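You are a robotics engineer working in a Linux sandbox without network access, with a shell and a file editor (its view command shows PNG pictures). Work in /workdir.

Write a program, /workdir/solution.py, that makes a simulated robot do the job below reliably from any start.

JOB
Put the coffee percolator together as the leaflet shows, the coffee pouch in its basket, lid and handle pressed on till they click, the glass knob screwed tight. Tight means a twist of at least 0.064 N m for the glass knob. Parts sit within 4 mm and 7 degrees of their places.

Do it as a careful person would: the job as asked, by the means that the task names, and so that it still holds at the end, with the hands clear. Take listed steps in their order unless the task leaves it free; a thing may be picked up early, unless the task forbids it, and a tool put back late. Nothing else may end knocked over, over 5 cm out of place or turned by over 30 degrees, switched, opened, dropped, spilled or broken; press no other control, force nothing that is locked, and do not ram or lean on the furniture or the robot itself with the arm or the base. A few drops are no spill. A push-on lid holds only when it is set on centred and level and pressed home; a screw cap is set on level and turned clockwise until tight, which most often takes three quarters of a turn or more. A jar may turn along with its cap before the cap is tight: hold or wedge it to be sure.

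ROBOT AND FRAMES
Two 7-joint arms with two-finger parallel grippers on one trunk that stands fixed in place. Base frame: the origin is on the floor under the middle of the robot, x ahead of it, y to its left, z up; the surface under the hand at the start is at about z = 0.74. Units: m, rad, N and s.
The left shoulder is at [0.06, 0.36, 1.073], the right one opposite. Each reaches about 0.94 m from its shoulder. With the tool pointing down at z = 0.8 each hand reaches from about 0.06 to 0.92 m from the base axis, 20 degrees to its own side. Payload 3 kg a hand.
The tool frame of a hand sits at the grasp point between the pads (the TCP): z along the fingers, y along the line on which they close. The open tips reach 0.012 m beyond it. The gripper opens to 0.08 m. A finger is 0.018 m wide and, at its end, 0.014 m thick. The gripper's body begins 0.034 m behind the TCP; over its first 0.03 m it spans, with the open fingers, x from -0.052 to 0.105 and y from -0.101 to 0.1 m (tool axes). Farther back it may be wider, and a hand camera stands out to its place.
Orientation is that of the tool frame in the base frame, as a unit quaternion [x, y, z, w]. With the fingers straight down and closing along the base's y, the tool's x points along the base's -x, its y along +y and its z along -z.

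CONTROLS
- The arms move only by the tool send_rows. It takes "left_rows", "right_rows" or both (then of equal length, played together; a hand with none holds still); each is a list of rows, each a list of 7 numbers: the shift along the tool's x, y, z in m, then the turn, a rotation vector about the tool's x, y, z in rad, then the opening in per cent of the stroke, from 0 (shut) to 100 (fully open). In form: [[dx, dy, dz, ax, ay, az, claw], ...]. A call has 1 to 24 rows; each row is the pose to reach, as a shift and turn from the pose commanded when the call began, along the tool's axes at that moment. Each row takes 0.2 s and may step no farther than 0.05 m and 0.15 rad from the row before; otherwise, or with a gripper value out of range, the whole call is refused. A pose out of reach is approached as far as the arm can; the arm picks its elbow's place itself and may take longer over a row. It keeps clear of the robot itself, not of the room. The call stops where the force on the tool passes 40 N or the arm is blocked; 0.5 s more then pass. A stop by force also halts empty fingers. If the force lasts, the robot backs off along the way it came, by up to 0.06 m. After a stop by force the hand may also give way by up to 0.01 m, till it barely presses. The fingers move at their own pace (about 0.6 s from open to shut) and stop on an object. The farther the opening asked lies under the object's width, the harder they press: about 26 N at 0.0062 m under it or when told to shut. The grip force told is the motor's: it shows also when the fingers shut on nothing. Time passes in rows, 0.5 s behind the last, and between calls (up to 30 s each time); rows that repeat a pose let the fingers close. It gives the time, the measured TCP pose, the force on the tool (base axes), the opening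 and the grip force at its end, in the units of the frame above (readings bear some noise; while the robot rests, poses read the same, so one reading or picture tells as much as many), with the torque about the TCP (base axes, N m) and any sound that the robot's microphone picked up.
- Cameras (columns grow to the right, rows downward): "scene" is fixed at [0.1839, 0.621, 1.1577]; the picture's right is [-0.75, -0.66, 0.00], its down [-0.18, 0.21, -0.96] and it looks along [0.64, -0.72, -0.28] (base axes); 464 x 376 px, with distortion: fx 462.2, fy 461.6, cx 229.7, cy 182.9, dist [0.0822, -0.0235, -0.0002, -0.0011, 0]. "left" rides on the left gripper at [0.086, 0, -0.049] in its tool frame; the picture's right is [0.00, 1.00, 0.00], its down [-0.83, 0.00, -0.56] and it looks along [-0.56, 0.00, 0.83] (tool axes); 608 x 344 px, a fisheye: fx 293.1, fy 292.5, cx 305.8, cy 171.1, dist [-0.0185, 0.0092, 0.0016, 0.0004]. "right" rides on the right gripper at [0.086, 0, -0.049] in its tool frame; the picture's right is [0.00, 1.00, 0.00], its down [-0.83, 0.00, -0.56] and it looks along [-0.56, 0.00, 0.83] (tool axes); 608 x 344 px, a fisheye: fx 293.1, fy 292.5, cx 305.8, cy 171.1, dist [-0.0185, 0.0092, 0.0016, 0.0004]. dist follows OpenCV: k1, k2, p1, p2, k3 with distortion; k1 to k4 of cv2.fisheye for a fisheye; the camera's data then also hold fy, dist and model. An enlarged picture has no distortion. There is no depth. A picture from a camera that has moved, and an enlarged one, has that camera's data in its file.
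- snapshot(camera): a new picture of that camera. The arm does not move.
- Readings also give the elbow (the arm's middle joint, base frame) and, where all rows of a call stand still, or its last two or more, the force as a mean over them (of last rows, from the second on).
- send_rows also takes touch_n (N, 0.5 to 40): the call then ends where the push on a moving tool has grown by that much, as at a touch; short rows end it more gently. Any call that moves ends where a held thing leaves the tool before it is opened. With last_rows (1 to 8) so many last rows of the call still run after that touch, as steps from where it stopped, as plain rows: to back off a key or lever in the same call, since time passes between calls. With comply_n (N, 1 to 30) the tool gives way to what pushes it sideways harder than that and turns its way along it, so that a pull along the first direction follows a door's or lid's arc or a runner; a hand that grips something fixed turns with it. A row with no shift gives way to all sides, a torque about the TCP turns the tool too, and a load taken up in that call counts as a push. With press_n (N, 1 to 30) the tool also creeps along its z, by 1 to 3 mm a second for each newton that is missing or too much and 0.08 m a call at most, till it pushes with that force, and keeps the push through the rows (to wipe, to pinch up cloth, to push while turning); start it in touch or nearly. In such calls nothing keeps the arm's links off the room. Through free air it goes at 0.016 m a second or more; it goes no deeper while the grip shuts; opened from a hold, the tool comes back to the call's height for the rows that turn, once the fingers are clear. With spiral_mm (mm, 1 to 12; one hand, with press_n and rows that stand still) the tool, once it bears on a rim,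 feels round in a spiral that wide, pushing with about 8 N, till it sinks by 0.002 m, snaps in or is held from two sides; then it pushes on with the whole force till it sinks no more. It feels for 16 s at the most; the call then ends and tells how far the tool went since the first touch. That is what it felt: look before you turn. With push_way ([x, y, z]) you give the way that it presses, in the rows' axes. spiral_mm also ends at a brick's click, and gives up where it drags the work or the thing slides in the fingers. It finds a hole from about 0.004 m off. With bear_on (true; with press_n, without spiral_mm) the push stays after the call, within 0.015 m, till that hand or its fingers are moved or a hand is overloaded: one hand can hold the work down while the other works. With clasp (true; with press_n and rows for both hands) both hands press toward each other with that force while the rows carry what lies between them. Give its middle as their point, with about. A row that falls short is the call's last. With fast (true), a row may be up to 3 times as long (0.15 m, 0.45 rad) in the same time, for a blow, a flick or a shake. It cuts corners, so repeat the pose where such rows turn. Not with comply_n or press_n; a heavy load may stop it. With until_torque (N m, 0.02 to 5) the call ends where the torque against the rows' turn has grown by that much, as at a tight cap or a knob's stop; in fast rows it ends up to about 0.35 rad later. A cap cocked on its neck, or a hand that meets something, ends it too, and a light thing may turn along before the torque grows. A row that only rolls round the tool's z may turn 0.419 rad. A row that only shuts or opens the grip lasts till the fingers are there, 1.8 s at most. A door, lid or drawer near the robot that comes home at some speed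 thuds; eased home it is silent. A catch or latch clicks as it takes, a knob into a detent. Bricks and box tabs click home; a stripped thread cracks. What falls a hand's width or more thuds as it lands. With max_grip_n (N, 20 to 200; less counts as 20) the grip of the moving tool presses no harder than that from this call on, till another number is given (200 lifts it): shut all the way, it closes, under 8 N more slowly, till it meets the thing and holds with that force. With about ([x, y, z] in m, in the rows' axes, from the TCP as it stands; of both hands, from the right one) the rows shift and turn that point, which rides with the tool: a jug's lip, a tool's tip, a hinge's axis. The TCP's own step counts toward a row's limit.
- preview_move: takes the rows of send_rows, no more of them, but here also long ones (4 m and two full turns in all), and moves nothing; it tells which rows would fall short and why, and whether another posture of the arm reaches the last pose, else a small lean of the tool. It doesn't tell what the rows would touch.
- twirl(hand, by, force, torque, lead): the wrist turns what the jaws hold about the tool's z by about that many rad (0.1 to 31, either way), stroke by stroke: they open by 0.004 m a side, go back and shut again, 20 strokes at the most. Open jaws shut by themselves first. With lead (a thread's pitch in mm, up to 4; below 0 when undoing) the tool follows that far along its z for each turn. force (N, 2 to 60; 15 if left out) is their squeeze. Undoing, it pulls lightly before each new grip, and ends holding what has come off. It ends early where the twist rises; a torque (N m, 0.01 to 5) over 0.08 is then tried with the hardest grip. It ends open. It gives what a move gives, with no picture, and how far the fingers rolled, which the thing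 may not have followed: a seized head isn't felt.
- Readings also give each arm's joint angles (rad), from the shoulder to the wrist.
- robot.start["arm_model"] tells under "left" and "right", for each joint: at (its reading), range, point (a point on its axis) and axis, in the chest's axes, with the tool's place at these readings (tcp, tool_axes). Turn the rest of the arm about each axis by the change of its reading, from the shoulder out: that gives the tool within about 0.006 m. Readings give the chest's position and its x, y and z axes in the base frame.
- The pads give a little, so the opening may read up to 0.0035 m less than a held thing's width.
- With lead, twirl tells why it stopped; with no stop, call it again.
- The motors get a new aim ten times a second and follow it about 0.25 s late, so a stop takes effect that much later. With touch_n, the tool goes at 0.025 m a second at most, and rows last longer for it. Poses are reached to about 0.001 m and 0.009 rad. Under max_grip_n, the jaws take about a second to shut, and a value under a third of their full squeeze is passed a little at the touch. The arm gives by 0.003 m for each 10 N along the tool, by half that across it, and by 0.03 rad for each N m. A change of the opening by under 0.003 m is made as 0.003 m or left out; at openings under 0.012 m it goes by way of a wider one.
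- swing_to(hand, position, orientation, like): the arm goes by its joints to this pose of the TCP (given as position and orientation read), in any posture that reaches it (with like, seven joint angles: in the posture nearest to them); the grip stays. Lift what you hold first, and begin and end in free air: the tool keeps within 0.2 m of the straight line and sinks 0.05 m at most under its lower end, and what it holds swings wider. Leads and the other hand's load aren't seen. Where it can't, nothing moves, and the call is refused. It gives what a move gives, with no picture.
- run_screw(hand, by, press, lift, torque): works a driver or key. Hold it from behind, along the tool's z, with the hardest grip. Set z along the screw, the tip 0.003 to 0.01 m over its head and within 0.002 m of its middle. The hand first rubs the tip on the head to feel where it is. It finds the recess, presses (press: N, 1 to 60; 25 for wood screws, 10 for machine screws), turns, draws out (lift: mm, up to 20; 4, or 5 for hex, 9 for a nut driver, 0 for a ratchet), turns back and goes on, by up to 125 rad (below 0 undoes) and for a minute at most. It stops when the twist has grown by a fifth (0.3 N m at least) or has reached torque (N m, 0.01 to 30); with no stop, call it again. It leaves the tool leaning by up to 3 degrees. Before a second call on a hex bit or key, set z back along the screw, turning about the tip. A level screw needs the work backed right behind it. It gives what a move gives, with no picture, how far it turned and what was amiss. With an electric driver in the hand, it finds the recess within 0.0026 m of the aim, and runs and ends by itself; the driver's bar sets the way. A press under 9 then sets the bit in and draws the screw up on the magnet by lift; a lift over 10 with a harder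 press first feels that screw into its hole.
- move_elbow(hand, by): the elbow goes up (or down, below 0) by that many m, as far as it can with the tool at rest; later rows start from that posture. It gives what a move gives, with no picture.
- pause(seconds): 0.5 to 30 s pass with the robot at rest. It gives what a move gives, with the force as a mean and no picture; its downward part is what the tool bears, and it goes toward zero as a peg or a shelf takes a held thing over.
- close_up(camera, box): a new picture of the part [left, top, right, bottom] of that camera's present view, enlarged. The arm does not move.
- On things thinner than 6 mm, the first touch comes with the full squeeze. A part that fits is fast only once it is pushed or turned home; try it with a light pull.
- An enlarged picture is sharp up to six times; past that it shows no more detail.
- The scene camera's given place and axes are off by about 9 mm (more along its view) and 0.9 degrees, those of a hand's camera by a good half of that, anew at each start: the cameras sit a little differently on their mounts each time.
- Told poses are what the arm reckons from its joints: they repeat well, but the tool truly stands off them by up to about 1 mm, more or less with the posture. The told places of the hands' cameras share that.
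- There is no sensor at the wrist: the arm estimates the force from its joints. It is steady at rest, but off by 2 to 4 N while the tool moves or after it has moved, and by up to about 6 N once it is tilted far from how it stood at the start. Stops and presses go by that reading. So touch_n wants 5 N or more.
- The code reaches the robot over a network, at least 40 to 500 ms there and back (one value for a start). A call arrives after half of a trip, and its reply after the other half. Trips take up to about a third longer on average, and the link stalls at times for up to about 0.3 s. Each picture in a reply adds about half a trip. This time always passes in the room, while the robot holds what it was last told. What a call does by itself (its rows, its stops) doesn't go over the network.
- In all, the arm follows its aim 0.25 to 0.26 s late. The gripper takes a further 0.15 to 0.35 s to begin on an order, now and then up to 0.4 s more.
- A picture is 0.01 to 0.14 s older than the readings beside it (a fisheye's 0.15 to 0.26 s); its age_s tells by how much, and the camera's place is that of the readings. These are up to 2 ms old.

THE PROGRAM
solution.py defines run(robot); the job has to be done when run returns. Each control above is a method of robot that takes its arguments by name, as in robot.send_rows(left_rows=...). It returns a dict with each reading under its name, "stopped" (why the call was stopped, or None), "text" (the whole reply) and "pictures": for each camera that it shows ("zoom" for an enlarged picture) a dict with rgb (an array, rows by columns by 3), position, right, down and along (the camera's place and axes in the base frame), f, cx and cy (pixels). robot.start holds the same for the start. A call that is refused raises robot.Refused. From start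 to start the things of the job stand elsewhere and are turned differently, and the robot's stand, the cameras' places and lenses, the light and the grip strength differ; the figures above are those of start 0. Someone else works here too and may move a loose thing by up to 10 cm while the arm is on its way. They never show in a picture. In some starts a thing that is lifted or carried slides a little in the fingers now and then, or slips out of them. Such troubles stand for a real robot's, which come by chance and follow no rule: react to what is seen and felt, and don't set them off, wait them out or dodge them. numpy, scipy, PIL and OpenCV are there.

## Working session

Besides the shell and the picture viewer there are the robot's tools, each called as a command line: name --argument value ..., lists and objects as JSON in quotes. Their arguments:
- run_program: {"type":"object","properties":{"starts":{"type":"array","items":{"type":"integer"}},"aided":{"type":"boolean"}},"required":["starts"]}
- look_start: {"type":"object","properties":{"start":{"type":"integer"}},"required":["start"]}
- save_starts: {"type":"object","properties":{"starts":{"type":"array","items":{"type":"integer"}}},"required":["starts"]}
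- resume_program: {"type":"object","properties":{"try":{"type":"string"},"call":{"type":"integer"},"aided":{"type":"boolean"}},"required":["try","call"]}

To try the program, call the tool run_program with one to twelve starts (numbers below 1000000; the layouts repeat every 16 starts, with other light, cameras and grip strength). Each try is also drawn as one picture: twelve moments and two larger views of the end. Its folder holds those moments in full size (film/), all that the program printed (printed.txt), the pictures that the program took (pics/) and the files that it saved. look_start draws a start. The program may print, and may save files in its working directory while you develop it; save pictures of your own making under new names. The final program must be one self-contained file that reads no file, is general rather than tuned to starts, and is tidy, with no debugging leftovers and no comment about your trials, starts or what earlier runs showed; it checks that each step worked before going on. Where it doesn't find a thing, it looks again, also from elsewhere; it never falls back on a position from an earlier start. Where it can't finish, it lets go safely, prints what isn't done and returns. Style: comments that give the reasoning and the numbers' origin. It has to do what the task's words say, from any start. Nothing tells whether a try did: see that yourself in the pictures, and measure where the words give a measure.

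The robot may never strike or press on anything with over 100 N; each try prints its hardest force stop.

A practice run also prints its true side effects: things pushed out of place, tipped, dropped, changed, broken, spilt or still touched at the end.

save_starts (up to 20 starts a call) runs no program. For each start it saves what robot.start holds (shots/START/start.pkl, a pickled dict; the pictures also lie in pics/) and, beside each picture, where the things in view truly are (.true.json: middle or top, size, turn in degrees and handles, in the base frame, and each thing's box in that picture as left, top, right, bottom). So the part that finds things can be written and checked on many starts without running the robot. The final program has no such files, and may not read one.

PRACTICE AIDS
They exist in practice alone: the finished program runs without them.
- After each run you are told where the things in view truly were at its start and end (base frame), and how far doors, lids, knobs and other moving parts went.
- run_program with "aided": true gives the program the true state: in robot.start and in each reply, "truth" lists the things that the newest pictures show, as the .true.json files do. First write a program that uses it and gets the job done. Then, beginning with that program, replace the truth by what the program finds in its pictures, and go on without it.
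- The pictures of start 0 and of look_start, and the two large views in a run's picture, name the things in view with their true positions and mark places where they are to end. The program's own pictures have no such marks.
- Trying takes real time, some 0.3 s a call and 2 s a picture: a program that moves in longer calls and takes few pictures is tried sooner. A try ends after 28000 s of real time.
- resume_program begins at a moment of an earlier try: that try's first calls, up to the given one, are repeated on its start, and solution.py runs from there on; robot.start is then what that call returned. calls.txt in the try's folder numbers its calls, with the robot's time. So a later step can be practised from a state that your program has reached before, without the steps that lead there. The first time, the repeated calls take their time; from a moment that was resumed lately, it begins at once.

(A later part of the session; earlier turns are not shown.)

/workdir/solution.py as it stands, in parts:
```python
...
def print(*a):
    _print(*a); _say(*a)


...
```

run_program --starts '[0,1,2,3,4,5]' --aided true

```text
start 0: the program ran to its end; ended at 1023 s after 447 calls; force stops 0; side effects: none; picture: runs/021_start0/film.png
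truly, at the start (base frame, m): percolator pot middle [0.68, -0.021, 0.809], turned 46.0 degrees; pump stem middle [0.736, 0.21, 0.811], turned 137.0 degrees; basket spring middle [0.709, 0.136, 0.749], turned 103.0 degrees; coffee basket middle [0.864, 0.112, 0.76], turned -179.0 degrees; coffee pouch middle [0.848, 0.255, 0.753], turned 118.0 degrees; spreader plate middle [0.619, -0.358, 0.748], turned 165.0 degrees; percolator lid middle [0.758, -0.317, 0.756], turned -27.0 degrees; glass knob middle [0.704, -0.452, 0.756], turned 92.0 degrees; wooden handle middle [0.854, -0.064, 0.753], turned 90.0 degrees
truly, at the end (base frame, m): percolator pot middle [0.649, 0.009, 0.809], turned -104.0 degrees; pump stem middle [0.648, 0.008, 0.815], turned -126.0 degrees; basket spring middle [0.647, 0.007, 0.815], turned -63.0 degrees; coffee basket middle [0.647, 0.008, 0.844], turned -137.0 degrees; coffee pouch middle [0.648, 0.009, 0.84], turned -147.0 degrees; spreader plate middle [0.648, 0.008, 0.872], turned 128.0 degrees; percolator lid middle [0.648, 0.007, 0.887], turned -66.0 degrees; glass knob middle [0.648, 0.007, 0.913], turned -113.0 degrees; wooden handle middle [0.627, -0.077, 0.817], turned -116.0 degrees; burner grate middle [0.735, 0.728, 0.965], turned 0.0 degrees; burner cap middle [0.734, 0.728, 0.954], turned 0.0 degrees
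truly, parts that move: red gift box left inner wall turns from 90 (shut) to 0 (open) degrees: -0 at the start, -0 to -0 on the way, -0 at the end; red gift box left wall top turns from 90 (shut) to 0 (open) degrees: -0 at the start, -0 to -0 on the way, -0 at the end; red gift box left outer wall turns from 90 (shut) to 0 (open) degrees: -0 at the start, -0 to -0 on the way, -0 at the end; red gift box left back ear turns from 90 (shut) to 0 (open) degrees: 0 at the start, 0 to 0 on the way, 0 at the end; red gift box left front ear turns from 90 (shut) to 0 (open) degrees: -0 at the start, -0 to -0 on the way, -0 at the end; red gift box left lid wing turns from 90 (shut) to 0 (open) degrees: 0 at the start, 0 to 0 on the way, 0 at the end
Trouble: the fingers shut on 0 mm, which isn't the spring.
The percolator is put together.

start 1: the program ran to its end; ended at 747 s after 392 calls; force stops 0; side effects: none; picture: runs/021_start1/film.png
truly, at the start (base frame, m): percolator pot middle [0.771, -0.012, 0.809], turned -47.0 degrees; pump stem middle [0.598, 0.026, 0.811], turned -23.0 degrees; basket spring middle [0.733, 0.147, 0.749], turned -54.0 degrees; coffee basket middle [0.619, 0.191, 0.76], turned 45.0 degrees; coffee pouch middle [0.847, 0.199, 0.753], turned 144.0 degrees; spreader plate middle [0.721, -0.269, 0.748], turned 118.0 degrees; percolator lid middle [0.902, -0.393, 0.756], turned 2.0 degrees; glass knob middle [0.736, -0.395, 0.756], turned 19.0 degrees; wooden handle middle [0.618, -0.224, 0.753], turned 80.0 degrees
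truly, at the end (base frame, m): percolator pot middle [0.669, -0.058, 0.809], turned -119.0 degrees; pump stem middle [0.668, -0.059, 0.815], turned -64.0 degrees; basket spring middle [0.668, -0.059, 0.815], turned 165.0 degrees; coffee basket middle [0.669, -0.059, 0.844], turned -137.0 degrees; coffee pouch middle [0.667, -0.058, 0.84], turned -47.0 degrees; spreader plate middle [0.669, -0.06, 0.872], turned -180.0 degrees; percolator lid middle [0.667, -0.06, 0.887], turned 13.0 degrees; glass knob middle [0.667, -0.06, 0.913], turned -118.0 degrees; wooden handle middle [0.626, -0.135, 0.817], turned -104.0 degrees; burner grate middle [0.735, 0.728, 0.965], turned 0.0 degrees; burner cap middle [0.734, 0.728, 0.954], turned 0.0 degrees
truly, parts that move: red gift box left inner wall turns from 90 (shut) to 0 (open) degrees: -0 at the start, -0 to -0 on the way, -0 at the end; red gift box left lid wing turns from 90 (shut) to 0 (open) degrees: 0 at the start, 0 to 0 on the way, 0 at the end; red gift box left wall top turns from 90 (shut) to 0 (open) degrees: -0 at the start, -0 to -0 on the way, -0 at the end; red gift box left back ear turns from 90 (shut) to 0 (open) degrees: 0 at the start, 0 to 0 on the way, 0 at the end; red gift box left outer wall turns from 90 (shut) to 0 (open) degrees: -0 at the start, -0 to -0 on the way, -0 at the end
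The percolator is put together.

start 2: the program ran to its end; ended at 777 s after 410 calls; force stops 0; side effects: none; picture: runs/021_start2/film.png
truly, at the start (base frame, m): percolator pot middle [0.695, -0.063, 0.809], turned -7.0 degrees; pump stem middle [0.767, 0.091, 0.811], turned -100.0 degrees; basket spring middle [0.845, -0.007, 0.749], turned -70.0 degrees; coffee basket middle [0.691, 0.241, 0.76], turned -136.0 degrees; coffee pouch middle [0.606, 0.067, 0.753], turned -77.0 degrees; spreader plate middle [0.807, -0.446, 0.748], turned 122.0 degrees; percolator lid middle [0.812, -0.249, 0.756], turned 86.0 degrees; glass knob middle [0.712, -0.261, 0.756], turned 53.0 degrees; wooden handle middle [0.616, -0.388, 0.753], turned -23.0 degrees
truly, at the end (base frame, m): percolator pot middle [0.628, -0.055, 0.809], turned -84.0 degrees; pump stem middle [0.628, -0.058, 0.815], turned 76.0 degrees; basket spring middle [0.628, -0.059, 0.815], turned 8.0 degrees; coffee basket middle [0.628, -0.058, 0.844], turned 30.0 degrees; coffee pouch middle [0.627, -0.059, 0.84], turned 139.0 degrees; spreader plate middle [0.628, -0.058, 0.872], turned -140.0 degrees; percolator lid middle [0.628, -0.058, 0.887], turned 116.0 degrees; glass knob middle [0.628, -0.058, 0.913], turned -95.0 degrees; wooden handle middle [0.638, -0.143, 0.817], turned -105.0 degrees; burner grate middle [0.735, 0.728, 0.965], turned 0.0 degrees; burner cap middle [0.734, 0.728, 0.954], turned 0.0 degrees
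truly, parts that move: red gift box left inner wall turns from 90 (shut) to 0 (open) degrees: -0 at the start, -0 to -0 on the way, -0 at the end; red gift box left wall top turns from 90 (shut) to 0 (open) degrees: -0 at the start, -0 to -0 on the way, -0 at the end; red gift box left back ear turns from 90 (shut) to 0 (open) degrees: 0 at the start, 0 to 0 on the way, 0 at the end; red gift box left lid wing turns from 90 (shut) to 0 (open) degrees: 0 at the start, 0 to 0 on the way, 0 at the end; red gift box left outer wall turns from 90 (shut) to 0 (open) degrees: -0 at the start, -0 to -0 on the way, -0 at the end; red gift box left front ear turns from 90 (shut) to 0 (open) degrees: -0 at the start, -0 to -0 on the way, -0 at the end
Trouble: the plate is not where it was seen.
The percolator is put together.

start 3: the program ran to its end; ended at 940 s after 439 calls; force stops 8, the hardest at 57 N; side effects: perc lid is still touched; perc handle is still touched; picture: runs/021_start3/film.png
truly, at the start (base frame, m): percolator pot middle [0.779, 0.019, 0.809], turned 57.0 degrees; pump stem middle [0.604, -0.047, 0.811], turned 18.0 degrees; basket spring middle [0.625, 0.034, 0.749], turned -47.0 degrees; coffee basket middle [0.629, 0.247, 0.76], turned -44.0 degrees; coffee pouch middle [0.795, 0.218, 0.753], turned 143.0 degrees; spreader plate middle [0.705, -0.161, 0.748], turned -9.0 degrees; percolator lid middle [0.762, -0.299, 0.756], turned -98.0 degrees; glass knob middle [0.896, -0.346, 0.756], turned 52.0 degrees; wooden handle middle [0.707, -0.429, 0.753], turned -19.0 degrees
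truly, at the end (base frame, m): percolator pot middle [0.624, -0.32, 0.827], turned -63.0 degrees; pump stem middle [0.628, -0.327, 0.83], turned 171.0 degrees; basket spring middle [0.628, -0.327, 0.83], turned 101.0 degrees; coffee basket middle [0.638, -0.338, 0.855], turned 91.0 degrees; coffee pouch middle [0.637, -0.338, 0.85], turned -90.0 degrees; spreader plate middle [0.646, -0.349, 0.879], turned -111.0 degrees; percolator lid middle [0.649, -0.352, 0.894], turned -105.0 degrees; glass knob middle [0.657, -0.362, 0.917], turned -124.0 degrees; wooden handle middle [0.663, -0.391, 0.792], turned -72.0 degrees; cider spice tin middle [0.85, -0.62, 0.749], turned -90.0 degrees; red gift box left inner wall middle [0.68, -0.749, 0.741], turned to -0.0 degrees (shut 90.0, open 0.0); red gift box left wall top middle [0.68, -0.778, 0.741], turned to -0.0 degrees (shut 90.0, open 0.0); red gift box left outer wall middle [0.68, -0.807, 0.741], turned to -0.0 degrees (shut 90.0, open 0.0); burner grate middle [0.735, 0.728, 0.965], turned 0.0 degrees; red gift box left back ear middle [0.757, -0.815, 0.741], turned to 0.0 degrees (shut 90.0, open 0.0); red gift box left front ear middle [0.603, -0.815, 0.741], turned to -0.0 degrees (shut 90.0, open 0.0)
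truly, parts that move: red gift box left inner wall turns from 90 (shut) to 0 (open) degrees: -0 at the start, -0 to -0 on the way, -0 at the end; red gift box left wall top turns from 90 (shut) to 0 (open) degrees: -0 at the start, -0 to -0 on the way, -0 at the end; red gift box left outer wall turns from 90 (shut) to 0 (open) degrees: -0 at the start, -0 to -0 on the way, -0 at the end; red gift box left back ear turns from 90 (shut) to 0 (open) degrees: 0 at the start, 0 to 0 on the way, 0 at the end; red gift box left front ear turns from 90 (shut) to 0 (open) degrees: -0 at the start, -0 to -0 on the way, -0 at the end
Trouble: the pin is not where it was seen.
Trouble: the right arm stopped: stopped in row 3 (right hand): the force on the tool passed its limit at 55 N (the readings are from after the stop); the commanded pose is now the measured one.
Trouble: the right arm stopped: stopped in row 7 (right hand): the force on the tool passed its limit at 48 N (the readings are from after the stop); the commanded pose is now the measured one.
Trouble: the right arm stopped: stopped in row 7 (right hand): the force on the tool passed its limit at 57 N (the readings are from after the stop); the commanded pose is now the measured one.
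Trouble: the right arm stopped: stopped in row 6 (right hand): the force on the tool passed its limit at 46 N (the readings are from after the stop); the commanded pose is now the measured one.
Trouble: the right arm stopped: stopped in row 6 (right hand): the force on the tool passed its limit at 56 N (the readings are from after the stop); the commanded pose is now the measured one.
Trouble: the right arm stopped: stopped in row 5 (right hand): the force on the tool passed its limit at 43 N (the readings are from after the stop); the commanded pose is now the measured one.
Trouble: the right arm stopped: stopped in row 5 (right hand): the force on the tool passed its limit at 44 N (the readings are from after the stop); the commanded pose is now the measured one.
Trouble: the right arm stopped: stopped in row 5 (right hand): the force on the tool passed its limit at 44 N (the readings are from after the stop); the commanded pose is now the measured one.
Not fitted: handle.

start 4: the program ran to its end; ended at 1134 s after 538 calls; force stops 0; side effects: none; picture: runs/021_start4/film.png
truly, at the start (base frame, m): percolator pot middle [0.781, -0.215, 0.809], turned -10.0 degrees; pump stem middle [0.863, 0.062, 0.811], turned -56.0 degrees; basket spring middle [0.59, -0.131, 0.749], turned -64.0 degrees; coffee basket middle [0.747, 0.126, 0.76], turned 137.0 degrees; coffee pouch middle [0.663, -0.021, 0.753], turned -105.0 degrees; spreader plate middle [0.595, -0.246, 0.748], turned 136.0 degrees; percolator lid middle [0.742, -0.4, 0.756], turned -24.0 degrees; glass knob middle [0.746, -0.534, 0.756], turned -154.0 degrees; wooden handle middle [0.616, -0.552, 0.753], turned -5.0 degrees
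truly, at the end (base frame, m): percolator pot middle [0.621, 0.1, 0.809], turned -91.0 degrees; pump stem middle [0.62, 0.098, 0.815], turned 100.0 degrees; basket spring middle [0.62, 0.097, 0.815], turned 145.0 degrees; coffee basket middle [0.62, 0.098, 0.844], turned 82.0 degrees; coffee pouch middle [0.621, 0.098, 0.84], turned -144.0 degrees; spreader plate middle [0.62, 0.098, 0.872], turned -168.0 degrees; percolator lid middle [0.621, 0.098, 0.887], turned 28.0 degrees; glass knob middle [0.621, 0.098, 0.913], turned 93.0 degrees; wooden handle middle [0.593, -0.146, 0.753], turned 178.0 degrees; burner grate middle [0.735, 0.628, 0.965], turned 0.0 degrees; burner cap middle [0.734, 0.628, 0.954], turned 0.0 degrees
truly, parts that move: red gift box left inner wall turns from 90 (shut) to 0 (open) degrees: -0 at the start, -0 to -0 on the way, -0 at the end; red gift box left wall top turns from 90 (shut) to 0 (open) degrees: -0 at the start, -0 to -0 on the way, -0 at the end; red gift box left outer wall turns from 90 (shut) to 0 (open) degrees: -0 at the start, -0 to -0 on the way, -0 at the end; red gift box left back ear turns from 90 (shut) to 0 (open) degrees: 0 at the start, 0 to 0 on the way, 0 at the end; red gift box left front ear turns from 90 (shut) to 0 (open) degrees: -0 at the start, -0 to -0 on the way, -0 at the end
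Trouble: the plate is not where it was seen.
Trouble: the handle is not in the fingers.
Trouble: the handle is not in the fingers.
Trouble: the handle is not in the fingers.
Trouble: the handle is not in the fingers.
Trouble: the handle is not in the fingers.
Trouble: the handle is not in the fingers.
Not fitted: handle.

start 5: the program ran to its end; ended at 790 s after 429 calls; force stops 0; side effects: none; picture: runs/021_start5/film.png
truly, at the start (base frame, m): percolator pot middle [0.789, -0.115, 0.809], turned -93.0 degrees; pump stem middle [0.63, -0.112, 0.811], turned -76.0 degrees; basket spring middle [0.8, 0.018, 0.749], turned 2.0 degrees; coffee basket middle [0.681, 0.313, 0.76], turned -149.0 degrees; coffee pouch middle [0.751, 0.169, 0.753], turned -146.0 degrees; spreader plate middle [0.671, -0.335, 0.748], turned 2.0 degrees; percolator lid middle [0.797, -0.354, 0.756], turned -89.0 degrees; glass knob middle [0.69, -0.471, 0.756], turned 88.0 degrees; wooden handle middle [0.634, -0.219, 0.753], turned -49.0 degrees
truly, at the end (base frame, m): percolator pot middle [0.626, 0.017, 0.809], turned -84.0 degrees; pump stem middle [0.626, 0.014, 0.815], turned -149.0 degrees; basket spring middle [0.625, 0.013, 0.815], turned 37.0 degrees; coffee basket middle [0.626, 0.013, 0.844], turned 102.0 degrees; coffee pouch middle [0.627, 0.015, 0.84], turned 115.0 degrees; spreader plate middle [0.627, 0.014, 0.872], turned 133.0 degrees; percolator lid middle [0.626, 0.015, 0.887], turned 43.0 degrees; glass knob middle [0.626, 0.015, 0.913], turned 50.0 degrees; wooden handle middle [0.634, -0.07, 0.817], turned -107.0 degrees; burner grate middle [0.735, 0.728, 0.965], turned 0.0 degrees; burner cap middle [0.734, 0.728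, 0.954], turned 0.0 degrees
truly, parts that move: red gift box left inner wall turns from 90 (shut) to 0 (open) degrees: -0 at the start, -0 to -0 on the way, -0 at the end; red gift box left wall top turns from 90 (shut) to 0 (open) degrees: -0 at the start, -0 to -0 on the way, -0 at the end; red gift box left outer wall turns from 90 (shut) to 0 (open) degrees: -0 at the start, -0 to -0 on the way, -0 at the end; red gift box left back ear turns from 90 (shut) to 0 (open) degrees: 0 at the start, 0 to 0 on the way, 0 at the end; red gift box left front ear turns from 90 (shut) to 0 (open) degrees: -0 at the start, -0 to -0 on the way, -0 at the end; red gift box left lid wing turns from 90 (shut) to 0 (open) degrees: 0 at the start, 0 to 0 on the way, 0 at the end
The percolator is put together.
```

```bash
cd /workdir && sed -n '/=== FIT handle/,$p' runs/021_start3/dev.txt | cut -c1-230 | head -60; echo; echo ======; sed -n '/=== FIT handle/,$p' runs/021_start4/dev.txt | cut -c1-230 | head -60
```

```text
[374 802s] === FIT handle
[379 816s]   see find handle m0.81 at [ 0.752  -0.4447  0.7517] moved [0.2 1.5 0.2] lean 0.9 err [ 2.  -0.7 -0.7] tilt 89
[379 816s]   see find handle m0.39 at [ 0.6715 -0.4165  0.7553] moved [ 5.2 -1.5  3.8] lean 4.8 err [ 7.3 -2.6 -0.7] tilt 89
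[380 818s]   settled in 1 [ 0.12  0.24 -0.7 ] [ 1.2 -3.9 -0.7]
[381 821s]   send r {'touch_n': 8} [ 0.6911 -0.424   0.7545] F [-0.1, 1.3, 0.7] w 0.0419 
[382 823s]   send r {'max_grip_n': 200} [ 0.6912 -0.4239  0.7545] F [-0.5, 1.4, 0.2] w 0.0245 
[382 823s] picked handle right tilt0 roll0 yaw-20 cost0.1 hold [-64.2   0.3   2.9]
[388 844s]   see find_pot lid m0.79 at [ 0.7163 -0.0243  0.8713] moved [-0.1  1.   0.3] lean 0.0 err [ 0.3 -0.3  0.3] tilt 0
[389 847s]   settled in 1 [-0.04  0.03  0.3 ] [-2.   2.8  0.4]
[390 850s]   send l {'touch_n': 8} [0.7269 0.0128 0.8985] F [0.6, 1.8, -0.3] w 0.0 stopped in row 13 (left hand): the force on the tool changed
[391 853s]   send l {'press_n': 12, 'bear_on': True} [0.7271 0.0127 0.8982] F [-3.8, 4.5, 12.0] w 0.0 
[397 860s]   see find_pin pin m0.88 at [ 0.6964 -0.111   0.7708] moved [ 0.8 -3.3 -1.2] lean 0.0 
[398 860s]   see measure_load handle m0.87 at [ 0.623  -0.2279  0.8171] moved [-0.2 -5.1 -0.4] lean 1.6 err [-0.  -3.8 -2.4] tilt 0 TRUE-vs-grip(tool) [ 2.  -0.4 -0.2]
[406 874s]   settled in 7 [ 0.17 -0.34  0.07] [-4.8 -1.1  4.8]
[407 876s]   send r {'touch_n': 8} [ 0.696  -0.1096  0.8646] F [4.3, 0.6, 0.6] w 0.0244 stopped in row 5 (right hand): the force on the tool changed
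[407 876s] lowered: left 29.1 (entry 30.0 end 12.0) xy off [ 0.07 -0.01] hold [-64.7   1.4  -2.1] [ 1.    -0.011  0.009]
[408 879s]   send r {'press_n': 12, 'spiral_mm': 4, 'push_way': [-0.9998949670407646, 0.011204415282216534, -0.0091932564813371]} [ 0.6961 -0.1099  0.8343] F [3.9, 1.3, 2.0] w 0.0244 heard: snap stopped in row 4 (right hand): it s
[409 880s]   send r {'touch_n': 8} [ 0.696  -0.1099  0.8344] F [4.5, 1.3, -1.7] w 0.0244 
[410 885s]   send r {'touch_n': 26} [ 0.6961 -0.11    0.8308] F [4.5, 0.1, 5.1] w 0.0242 stopped in row 17 (right hand): the force on the tool change
[420 898s]   see find_pin pin m0.30 at [ 0.6911 -0.1206  0.7694] moved [ -6.  -12.5  -2.6] lean 0.0 
[420 898s] Trouble: the pin is not where it was seen.
[425 916s]   send r {} [ 0.6639 -0.3546  0.8105] F [0.3, -1.6, 4.4] w 0.0254 stopped in row 3 (right hand): the force on the tool passed 
[425 916s] Trouble: the right arm stopped: stopped in row 3 (right hand): the force on the tool passed its limit at 55 N (the readings are from after the stop); the commanded pose is now the measured one.
[427 920s]   send r {} [ 0.6717 -0.3665  0.8114] F [0.1, -2.5, 3.5] w 0.0253 heard: pop stopped in row 7 (right hand): the force on the tool passed 
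[427 920s] Trouble: the right arm stopped: stopped in row 7 (right hand): the force on the tool passed its limit at 48 N (the readings are from after the stop); the commanded pose is now the measured one.
[429 924s]   send r {} [ 0.6734 -0.3779  0.8134] F [0.1, 2.2, 6.8] w 0.0256 stopped in row 7 (right hand): the force on the tool passed 
[429 924s] Trouble: the right arm stopped: stopped in row 7 (right hand): the force on the tool passed its limit at 57 N (the readings are from after the stop); the commanded pose is now the measured one.
[431 927s]   send r {} [ 0.676  -0.3867  0.8168] F [2.2, 2.7, 4.3] w 0.0257 stopped in row 6 (right hand): the force on the tool passed 
[431 927s] Trouble: the right arm stopped: stopped in row 6 (right hand): the force on the tool passed its limit at 46 N (the readings are from after the stop); the commanded pose is now the measured one.
[433 930s]   send r {} [ 0.6787 -0.3935  0.8186] F [3.6, 1.2, 3.5] w 0.0254 stopped in row 6 (right hand): the force on the tool passed 
[433 930s] Trouble: the right arm stopped: stopped in row 6 (right hand): the force on the tool passed its limit at 56 N (the readings are from after the stop); the commanded pose is now the measured one.
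[435 933s]   send r {} [ 0.6796 -0.3985  0.8192] F [0.2, 0.4, 3.6] w 0.0247 stopped in row 5 (right hand): the force on the tool passed 
[435 933s] Trouble: the right arm stopped: stopped in row 5 (right hand): the force on the tool passed its limit at 43 N (the readings are from after the stop); the commanded pose is now the measured one.
[437 936s]   send r {} [ 0.6799 -0.4029  0.8202] F [1.5, 2.0, 3.5] w 0.0246 stopped in row 5 (right hand): the force on the tool passed 
[437 936s] Trouble: the right arm stopped: stopped in row 5 (right hand): the force on the tool passed its limit at 44 N (the readings are from after the stop); the commanded pose is now the measured one.
[439 940s]   send r {} [ 0.6813 -0.4058  0.8208] F [1.9, 1.5, 4.5] w 0.0244 stopped in row 5 (right hand): the force on the tool passed 
[439 940s] Trouble: the right arm stopped: stopped in row 5 (right hand): the force on the tool passed its limit at 44 N (the readings are from after the stop); the commanded pose is now the measured one.
[439 940s] Not fitted: handle.
[439 940s] FINAL pot [0.624, -0.32, 0.827] t30 stem [0.628, -0.326, 0.83] t31 spring [0.629, -0.327, 0.83] t32 basket [0.638, -0.338, 0.855] t32 pouch [0.637, -0.338, 0.85] t32 plate [0.646, -0.349, 0.879] t32 lid [0.649, -0.352, 
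[439 940s] END real 788s cpu 43s

======
[379 754s] === FIT handle
[384 768s]   see find handle m0.80 at [ 0.6632 -0.5551  0.7517] moved [ 0.  -7.   0.2] lean 3.4 err [ 1.9  0.8 -0.7] tilt 89
[384 768s]   see find handle m0.36 at [ 0.5731 -0.5481  0.7505] moved [ 0.9 -2.5 -1. ] lean 2.9 err [ 2.5  0.6 -0.7] tilt 89
[388 774s]   see find handle m0.82 at [ 0.6631 -0.555   0.7517] moved [-0.1  0.1  0.1] lean 0.2 err [ 1.8  0.9 -0.7] tilt 89
[388 774s]   see find handle m0.41 at [ 0.5786 -0.5474  0.7552] moved [ 6.1 -0.2  3.7] lean 4.7 err [ 7.9  0.5 -0.7] tilt 89
[389 776s]   settled in 1 [0.21 0.47 0.1 ] [-3.1  2.1 -1.9]
[390 779s]   send r {'touch_n': 8} [ 0.5981 -0.5492  0.7529] F [1.0, -2.5, 0.0] w 0.0418 
[391 781s]   send r {'max_grip_n': 200} [ 0.5981 -0.5493  0.7533] F [1.0, -2.4, 0.1] w 0.0244 
[391 781s] picked handle right tilt0 roll0 yaw-5 cost0.1 hold [-65.3   0.2   1.9]
[392 785s]   send r {} [ 0.5941 -0.39    0.7989] F [1.1, -1.2, 0.4] w 0.0 stopped in row 15 (right hand): the held thing left the tool
[392 785s] Trouble: the handle is not in the fingers.
[410 825s]   pot yaw -90 -91.0
[410 825s] survey front 0.532 yaw -90 pot 0.56 (0.621,0.098) handle 0.94 (0.620,-0.434)
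[410 825s] === FIT handle
[414 836s]   see find handle m0.74 at [ 0.6571 -0.4601  0.7509] moved [ 0.4  0.  -0.6] lean 0.8 err [ 1.1  0.4 -0.7] tilt 88
[414 836s]   see find handle m0.43 at [ 0.588  -0.4102  0.7554] moved [ 5.5 -2.9  3.8] lean 4.8 err [ 5.9 -2.7 -0.7] tilt 88
[415 838s]   settled in 1 [-0.34 -0.15  0.5 ] [-5.3 -3.8 -1.2]
[416 841s]   send r {'touch_n': 8} [ 0.6049 -0.4225  0.7539] F [0.4, -3.4, 0.5] w 0.042 
[417 842s]   send r {'max_grip_n': 200} [ 0.6046 -0.4225  0.7538] F [0.3, -3.4, 0.5] w 0.0244 
[417 842s] picked handle right tilt0 roll0 yaw-35 cost0.2 hold [-64.6   0.3   2.2]
[418 845s]   send r {} [ 0.5995 -0.3303  0.7937] F [2.0, -3.1, -0.1] w 0.0 stopped in row 11 (right hand): the held thing left the tool
[418 845s] Trouble: the handle is not in the fingers.
[436 886s]   pot yaw -90 -91.0
[436 886s] survey front 0.532 yaw -90 pot 0.56 (0.621,0.098) handle 0.95 (0.618,-0.380)
[436 886s] === FIT handle
[440 896s]   see find handle m0.80 at [ 0.6469 -0.415   0.7508] moved [ 0.   0.1 -0.7] lean 0.9 err [ 1.3 -0.7 -0.7] tilt 88
[440 896s]   see find handle m0.41 at [ 0.5911 -0.3453  0.7523] moved [ 1.4 -0.9  0.7] lean 0.9 err [ 2.7 -1.7 -0.7] tilt 88
[441 898s]   settled in 1 [-0.11  0.46  0.2 ] [ 1.  -3.5  2.8]
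[442 902s]   send r {'touch_n': 8} [ 0.6063 -0.3646  0.7537] F [-1.3, -3.2, 1.0] w 0.042 
[443 903s]   send r {'max_grip_n': 200} [ 0.6063 -0.3646  0.7537] F [-1.2, -3.2, 0.8] w 0.0244 
[443 903s] picked handle right tilt0 roll0 yaw-51 cost0.3 hold [-64.8  -0.3   1.9]
[444 905s]   send r {} [ 0.6051 -0.337   0.7786] F [0.4, -3.4, 2.9] w 0.0 stopped in row 5 (right hand): the held thing left the tool;
[444 905s] Trouble: the handle is not in the fingers.
[462 946s]   pot yaw -90 -91.0
[462 946s] survey front 0.532 yaw -90 pot 0.56 (0.621,0.098) handle 0.73 (0.615,-0.369)
[462 946s] === FIT handle
[467 960s]   see find handle m0.46 at [ 0.5895 -0.3316  0.7516] moved [ 0.3 -0.8  0.1] lean 0.2 err [ 1.1 -1.2 -0.7] tilt 89
[467 960s]   see find handle m0.75 at [ 0.6399 -0.4045  0.7524] moved [-0.2  1.7  0.9] lean 1.4 err [-0.2  0.8 -0.7] tilt 89
[472 973s]   see find handle m0.80 at [ 0.6413 -0.4058  0.7517] moved [ 1.4 -1.3  0.2] lean 0.3 err [ 1.3 -0.4 -0.7] tilt 89
[472 973s]   see find handle m0.40 at [ 0.5921 -0.3352  0.7542] moved [ 4.3 -5.3  2.7] lean 3.3 err [ 4.2 -4.4 -0.7] tilt 89
[473 975s]   settled in 1 [-0.14  0.64  0.5 ] [4.2 2.6 3.6]
[474 978s]   send r {'touch_n': 8} [ 0.6041 -0.3518  0.753 ] F [-1.1, -2.6, 0.3] w 0.042 
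[475 980s]   send r {'max_grip_n': 200} [ 0.6043 -0.3518  0.7533] F [-1.1, -2.7, 0.3] w 0.0246 
[475 980s] picked handle right tilt0 roll0 yaw-55 cost0.3 hold [-65.4  -0.6   2. ]
[476 982s]   send r {} [ 0.6003 -0.2989  0.7888] F [1.0, -2.0, 0.3] w 0.0 stopped in row 8 (right hand): the held thing left the tool;
[476 982s] Trouble: the handle is not in the fingers.
[494 1022s]   pot yaw -90 -91.0
[494 1022s] survey front 0.532 yaw -90 pot 0.55 (0.621,0.098) handle 0.51 (0.610,-0.332)
[494 1022s] === FIT handle
[499 1036s]   see find handle m0.42 at [ 0.5898 -0.2849  0.7472] moved [-2.4  4.8 -4.3] lean 5.4 err [-1.3  4.6 -0.7] tilt 88
[499 1036s]   see find handle m0.81 at [ 0.6276 -0.3716  0.7518] moved [0.2 2.  0.3] lean 1.1 err [ 0.2  1.  -0.7] tilt 88
[504 1049s]   see find handle m0.84 at [ 0.6283 -0.3728  0.7508] moved [ 0.7 -1.2 -0.7] lean 0.9 err [ 1.  -0.1 -0.7] tilt 88
[504 1049s]   see find handle m0.37 at [ 0.5922 -0.2912  0.7523] moved [ 1.3 -2.9  0.8] lean 1.0 err [ 1.8 -1.8 -0.7] tilt 88
[505 1051s]   settled in 1 [ 0.2  0.1 -0.2] [ 4.6 -1.7 -1.1]
[506 1054s]   send r {'touch_n': 8} [ 0.6027 -0.3139  0.754 ] F [0.5, -3.1, 0.9] w 0.042 
[507 1055s]   send r {'max_grip_n': 200} [ 0.6026 -0.3139  0.7541] F [0.4, -3.0, 0.9] w 0.0246 
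[507 1055s] picked handle right tilt0 roll0 yaw-66 cost0.4 hold [-64.3  -0.4   2.5]
[508 1058s]   send r {} [ 0.5975 -0.2453  0.7969] F [2.3, -2.9, -1.0] w 0.0 stopped in row 10 (right hand): the held thing left the tool
[508 1058s] Trouble: the handle is not in the fingers.
[526 1099s]   pot yaw -90 -91.0
```

View /workdir/runs/021_start3/film.png

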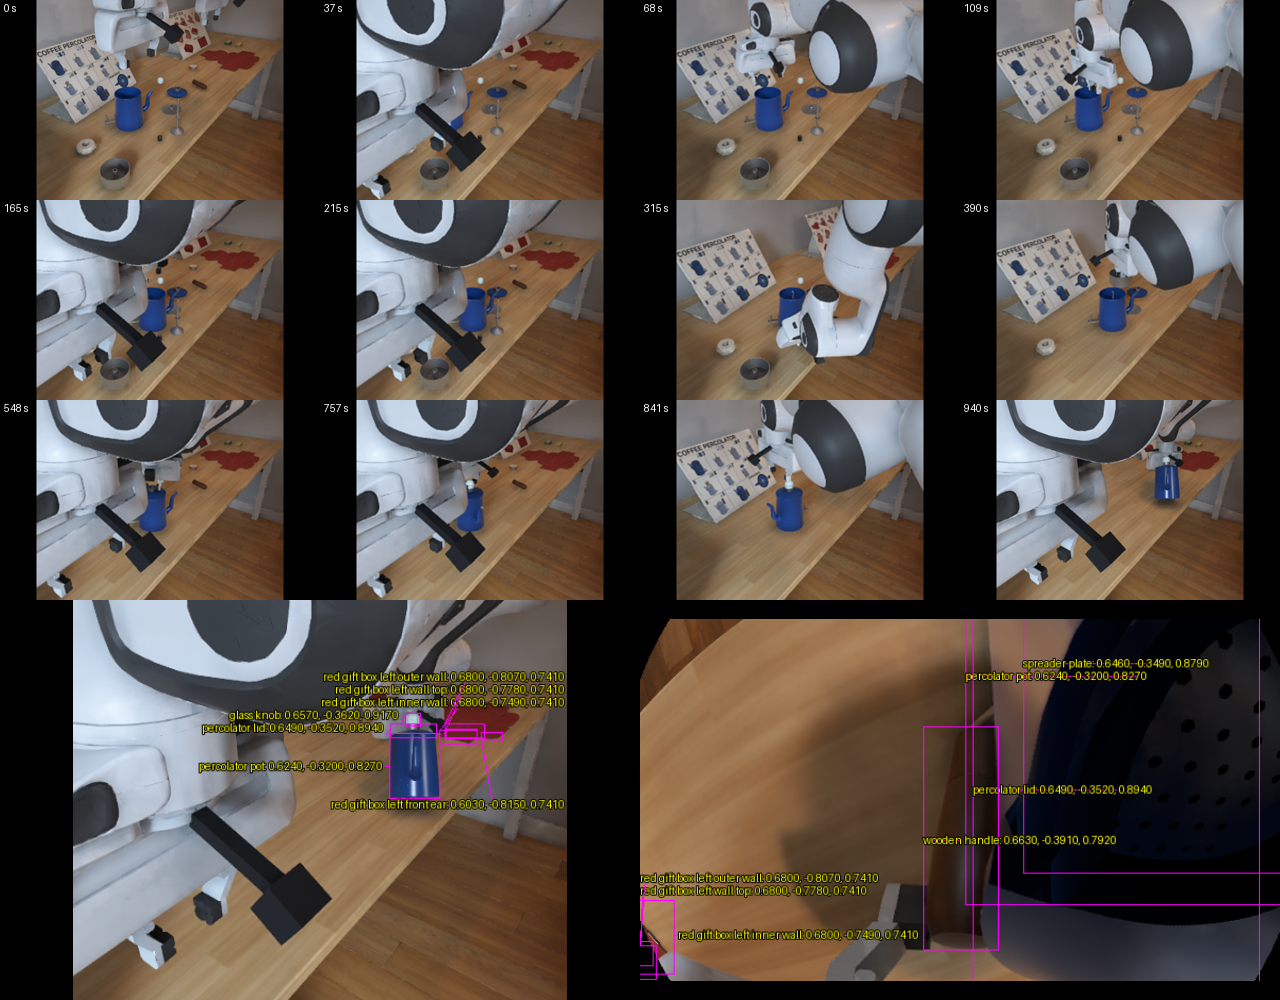

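```bash
cd /workdir && ls runs/021_start4 | head -5; ls runs/021_start4 | wc -l; grep -nE "^ *(390|391|392|417|418|443|444)\b" runs/021_start4/calls.txt | cut -c1-600; sed -n '/=== FIT handle/,$p' runs/021_start4/dev.txt | cut -c1-230 | tail -14; ls runs/021_start4/film
```

```text
calls.txt
dev.txt
film
film.png
log.pkl
78
390:390 779.3 s send_rows
391:391 781.2 s send_rows
392:392 784.9 s send_rows
417:417 842.5 s send_rows
418:418 845.3 s send_rows
443:443 903.2 s send_rows
444:444 904.9 s send_rows
[526 1099s]   pot yaw -90 -91.0
[526 1099s] survey front 0.532 yaw -90 pot 0.56 (0.621,0.098) handle 0.79 (0.605,-0.290)
[526 1099s] === FIT handle
[530 1110s]   see find handle m0.80 at [ 0.6175 -0.3346  0.7509] moved [ 0.5 -0.6 -0.6] lean 0.8 err [ 0.6 -0.7 -0.7] tilt 88
[530 1110s]   see find handle m0.43 at [ 0.5954 -0.2515  0.7549] moved [ 1.9 -5.4  3.3] lean 4.2 err [ 2.3 -5.3 -0.7] tilt 88
[531 1112s]   settled in 1 [-0.37 -0.44  0.2 ] [0.6 4.4 0.8]
[532 1115s]   send r {'touch_n': 8} [ 0.6005 -0.2724  0.7534] F [-2.0, -4.1, -0.7] w 0.042 
[533 1117s]   send r {'max_grip_n': 200} [ 0.6005 -0.2721  0.7535] F [-1.9, -4.0, -0.6] w 0.0246 
[533 1117s] picked handle right tilt0 roll0 yaw-75 cost0.4 hold [-64.8   0.1   2.3]
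[534 1122s]   send r {} [ 0.5905 -0.1424  0.8165] F [2.3, -0.7, -2.5] w 0.0 stopped in row 20 (right hand): the held thing left the tool
[534 1122s] Trouble: the handle is not in the fingers.
[538 1134s] Not fitted: handle.
[538 1134s] FINAL pot [0.621, 0.1, 0.809] t0 stem [0.62, 0.098, 0.815] t0 spring [0.62, 0.097, 0.815] t0 basket [0.62, 0.098, 0.844] t0 pouch [0.621, 0.098, 0.84] t0 plate [0.62, 0.098, 0.872] t0 lid [0.621, 0.098, 0.887] t0 knob 
[538 1134s] END real 669s cpu 66s
00_0s.png
01_48s.png
02_76s.png
03_126s.png
04_196s.png
05_277s.png
06_345s.png
07_486s.png
08_673s.png
09_878s.png
10_975s.png
11_1134s.png
```

View /workdir/runs/021_start4/film.png

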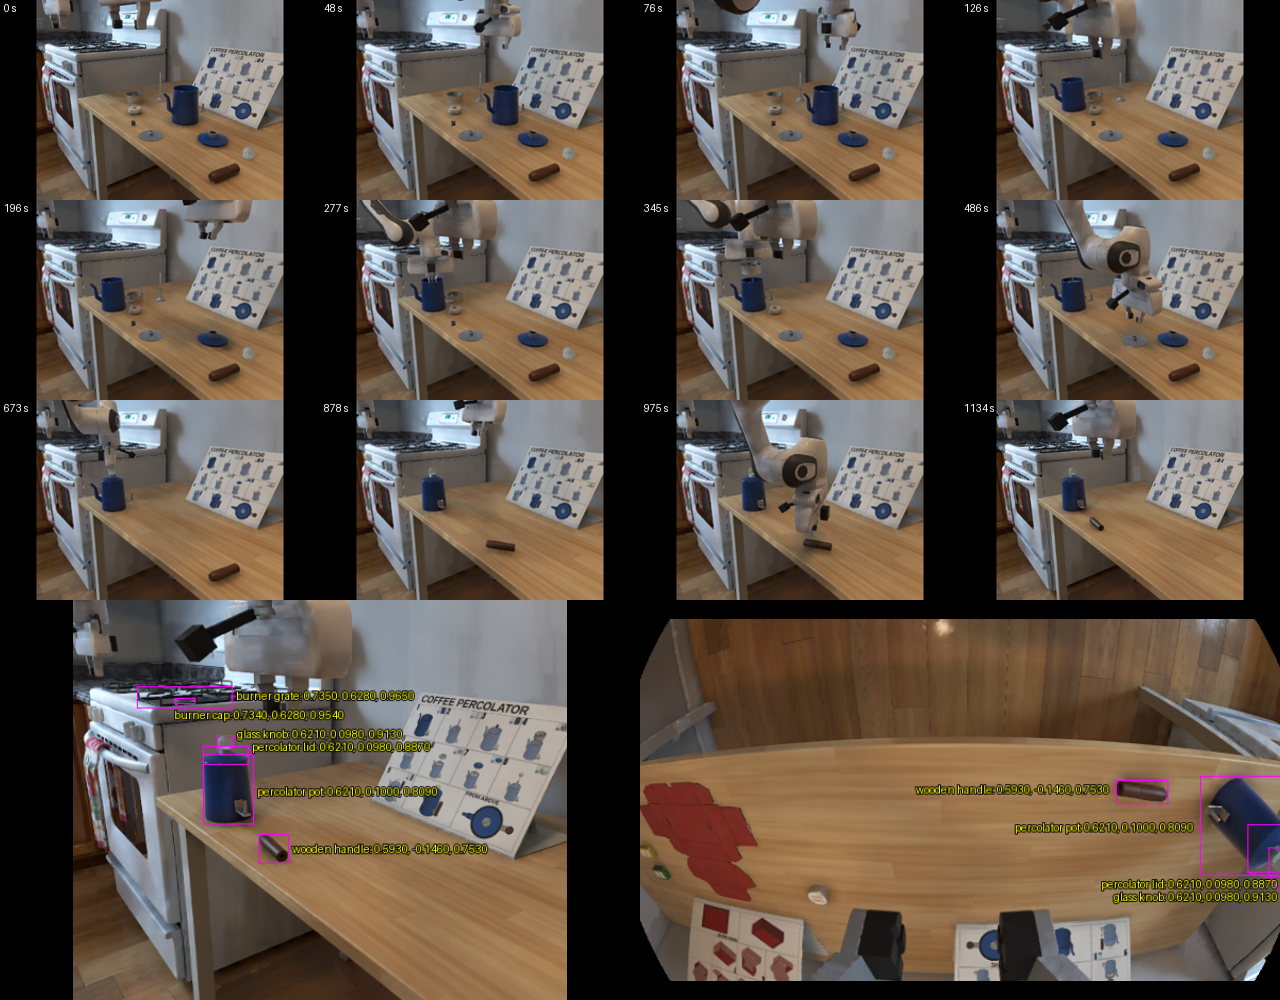

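```bash
cd /workdir && cat > dev/x_h.py <<'E'
import numpy as np
def run(robot):
    def say(tag,r):
        t=[x for x in r.get('truth') or [] if 'handle' in x['name']]
        print(tag, r['clock'], r['right_position'], r['right_width'], r['right_finger_force'], r['right_force'], r['stopped'], t and (t[0]['centre'],t[0]['tilt']))
    say('start',robot.start)
    def rows(d,n): return [[*(np.array(d)*(k+1)/n),0] for k in range(n)]
    say('lift',robot.send_rows(right_rows=rows([0,0,-0.03,0,0,0],6)))
    say('pause',robot.pause(seconds=5)); say('snap',robot.snapshot(camera='right'))
    for k in range(3):
        say('side',robot.send_rows(right_rows=rows([0,0.05,0,0,0,0],4)))
    say('snap',robot.snapshot(camera='right'))
    say('lift',robot.send_rows(right_rows=rows([0,0,-0.05,0,0,0],6)))
    for k in range(4):
        say('tilt',robot.send_rows(right_rows=rows([0,0,0,0,0.3,0],4)))
        say('snap',robot.snapshot(camera='right'))
E
cp dev/x_h.py solution.py
```

```text
(no output)
```

resume_program --try "021_start4" --call 391 --aided true

```text
start 4: the program crashed; ended at 790 s after 3 calls; force stops 0; side effects: perc handle is still touched; picture: runs/022_start4/film.png
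truly, at the start (base frame, m): percolator pot middle [0.781, -0.215, 0.809], turned -10.0 degrees; pump stem middle [0.863, 0.062, 0.811], turned -56.0 degrees; basket spring middle [0.59, -0.131, 0.749], turned -64.0 degrees; coffee basket middle [0.747, 0.126, 0.76], turned 137.0 degrees; coffee pouch middle [0.663, -0.021, 0.753], turned -105.0 degrees; spreader plate middle [0.595, -0.246, 0.748], turned 136.0 degrees; percolator lid middle [0.742, -0.4, 0.756], turned -24.0 degrees; glass knob middle [0.746, -0.534, 0.756], turned -154.0 degrees; wooden handle middle [0.616, -0.552, 0.753], turned -5.0 degrees
truly, at the end (base frame, m): percolator pot middle [0.621, 0.1, 0.809], turned -91.0 degrees; pump stem middle [0.62, 0.098, 0.815], turned 100.0 degrees; basket spring middle [0.62, 0.097, 0.815], turned 145.0 degrees; coffee basket middle [0.62, 0.098, 0.844], turned 82.0 degrees; coffee pouch middle [0.621, 0.098, 0.84], turned -144.0 degrees; spreader plate middle [0.62, 0.098, 0.872], turned -168.0 degrees; percolator lid middle [0.621, 0.098, 0.887], turned 28.0 degrees; glass knob middle [0.621, 0.098, 0.913], turned 93.0 degrees; wooden handle middle [0.616, -0.551, 0.783], turned -45.0 degrees; cider spice tin middle [0.85, -0.72, 0.749], turned -90.0 degrees; red gift box left inner wall middle [0.68, -0.849, 0.741], turned to -0.0 degrees (shut 90.0, open 0.0); red gift box left wall top middle [0.68, -0.878, 0.741], turned to -0.0 degrees (shut 90.0, open 0.0); burner grate middle [0.735, 0.628, 0.965], turned 0.0 degrees; burner cap middle [0.734, 0.628, 0.954], turned 0.0 degrees; red gift box left front ear middle [0.603, -0.915, 0.741], turned to -0.0 degrees (shut 90.0, open 0.0); red gift box left outer wall middle [0.68, -0.907,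 0.741], turned to -0.0 degrees (shut 90.0, open 0.0)
truly, parts that move: red gift box left inner wall turns from 90 (shut) to 0 (open) degrees: -0 at the start, -0 to -0 on the way, -0 at the end; red gift box left wall top turns from 90 (shut) to 0 (open) degrees: -0 at the start, -0 to -0 on the way, -0 at the end; red gift box left outer wall turns from 90 (shut) to 0 (open) degrees: -0 at the start, -0 to -0 on the way, -0 at the end; red gift box left back ear turns from 90 (shut) to 0 (open) degrees: 0 at the start, 0 to 0 on the way, 0 at the end; red gift box left front ear turns from 90 (shut) to 0 (open) degrees: -0 at the start, -0 to -0 on the way, -0 at the end
start 781.2 [0.598, -0.5495, 0.7535] 0.0244 35.0 [1.0, -2.4, 0.1] None ([0.616, -0.551, 0.753], 89)
lift 783.2 [0.598, -0.5491, 0.7836] 0.0244 34.5 [0.0, -2.5, -0.2] None ([0.616, -0.551, 0.783], 89)
pause 789.0 [0.598, -0.5492, 0.7834] 0.0244 34.4 [-0.1, -2.5, -0.5] None ([0.616, -0.551, 0.783], 89)
Traceback (most recent call last):
  File "solution.py", line 9, in run
    say('pause',robot.pause(seconds=5)); say('snap',robot.snapshot(camera='right'))
                                         ~~~^^^^^^^^^^^^^^^^^^^^^^^^^^^^^^^^^^^^^^^
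  File "solution.py", line 5, in say
    print(tag, r['clock'], r['right_position'], r['right_width'], r['right_finger_force'], r['right_force'], r['stopped'], t and (t[0]['centre'],t[0]['tilt']))
               ~^^^^^^^^^
KeyError: 'clock'
```

```bash
cd /workdir && sed -i "s/r\['clock'\], r\['right_position'\], r\['right_width'\], r\['right_finger_force'\], r\['right_force'\], r\['stopped'\]/*[r.get(k) for k in ('clock','right_position','right_width','right_finger_force','right_force','stopped')]/" dev/x_h.py && cp dev/x_h.py solution.py
```

```text
(no output)
```

resume_program --try "021_start4" --call 391 --aided true

```text
start 4: the program ran to its end; ended at 805 s after 16 calls; force stops 0; side effects: none; picture: runs/023_start4/film.png
truly, at the start (base frame, m): percolator pot middle [0.781, -0.215, 0.809], turned -10.0 degrees; pump stem middle [0.863, 0.062, 0.811], turned -56.0 degrees; basket spring middle [0.59, -0.131, 0.749], turned -64.0 degrees; coffee basket middle [0.747, 0.126, 0.76], turned 137.0 degrees; coffee pouch middle [0.663, -0.021, 0.753], turned -105.0 degrees; spreader plate middle [0.595, -0.246, 0.748], turned 136.0 degrees; percolator lid middle [0.742, -0.4, 0.756], turned -24.0 degrees; glass knob middle [0.746, -0.534, 0.756], turned -154.0 degrees; wooden handle middle [0.616, -0.552, 0.753], turned -5.0 degrees
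truly, at the end (base frame, m): percolator pot middle [0.621, 0.1, 0.809], turned -91.0 degrees; percolator lid middle [0.621, 0.098, 0.887], turned 28.0 degrees; glass knob middle [0.621, 0.098, 0.913], turned 93.0 degrees; wooden handle middle [0.628, -0.462, 0.753], turned -100.0 degrees; burner grate middle [0.735, 0.628, 0.965], turned 0.0 degrees; burner cap middle [0.734, 0.628, 0.954], turned 0.0 degrees; cider spice tin middle [0.85, -0.72, 0.749], turned -90.0 degrees
truly, parts that move: red gift box left inner wall turns from 90 (shut) to 0 (open) degrees: -0 at the start, -0 to -0 on the way, -0 at the end; red gift box left wall top turns from 90 (shut) to 0 (open) degrees: -0 at the start, -0 to -0 on the way, -0 at the end; red gift box left outer wall turns from 90 (shut) to 0 (open) degrees: -0 at the start, -0 to -0 on the way, -0 at the end; red gift box left back ear turns from 90 (shut) to 0 (open) degrees: 0 at the start, 0 to 0 on the way, 0 at the end; red gift box left lid wing turns from 90 (shut) to 0 (open) degrees: 0 at the start, 0 to 0 on the way, 0 at the end
start 781.2 [0.598, -0.5495, 0.7535] 0.0244 35.0 [1.0, -2.4, 0.1] None ([0.616, -0.551, 0.753], 89)
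lift 783.2 [0.598, -0.5491, 0.7836] 0.0244 34.5 [0.0, -2.5, -0.2] None ([0.616, -0.551, 0.783], 89)
pause 789.0 [0.598, -0.5492, 0.7834] 0.0244 34.4 [-0.1, -2.5, -0.5] None ([0.616, -0.551, 0.783], 89)
snap None None None None None None ([0.616, -0.551, 0.783], 89)
side 791.0 [0.6027, -0.499, 0.7834] 0.0244 34.4 [0.6, -2.7, -0.3] None ([0.621, -0.501, 0.783], 89)
side 792.7 [0.6074, -0.4491, 0.7838] 0.0 27.6 [1.2, -3.1, -0.5] stopped in row 4 (right hand): the held thing left the tool; the commanded pose is now the measured one ([0.628, -0.462, 0.753], 88)
side 794.3 [0.6121, -0.3993, 0.7838] 0.0 27.5 [0.6, -2.6, -0.4] None ([0.628, -0.462, 0.753], 88)
snap None None None None None None ([0.628, -0.462, 0.753], 88)
lift 796.7 [0.6118, -0.3989, 0.8334] 0.0 27.6 [1.6, -1.3, -0.5] None ([0.628, -0.462, 0.753], 88)
tilt 798.3 [0.6117, -0.3986, 0.8341] 0.0 27.2 [1.7, -1.4, 0.5] None ([0.628, -0.462, 0.753], 88)
snap None None None None None None ([0.628, -0.462, 0.753], 88)
tilt 800.3 [0.6115, -0.399, 0.8337] 0.0 27.2 [0.9, -1.8, 1.9] None ([0.628, -0.462, 0.753], 88)
snap None None None None None None ([0.628, -0.462, 0.753], 88)
tilt 802.3 [0.6116, -0.4, 0.834] 0.0 27.0 [1.4, -2.5, 2.9] None ([0.628, -0.462, 0.753], 88)
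snap None None None None None None ([0.628, -0.462, 0.753], 88)
tilt 804.4 [0.6125, -0.3994, 0.8338] 0.0 27.1 [2.4, -1.6, 3.1] None ([0.628, -0.462, 0.753], 88)
snap None None None None None None ([0.628, -0.462, 0.753], 88)
```

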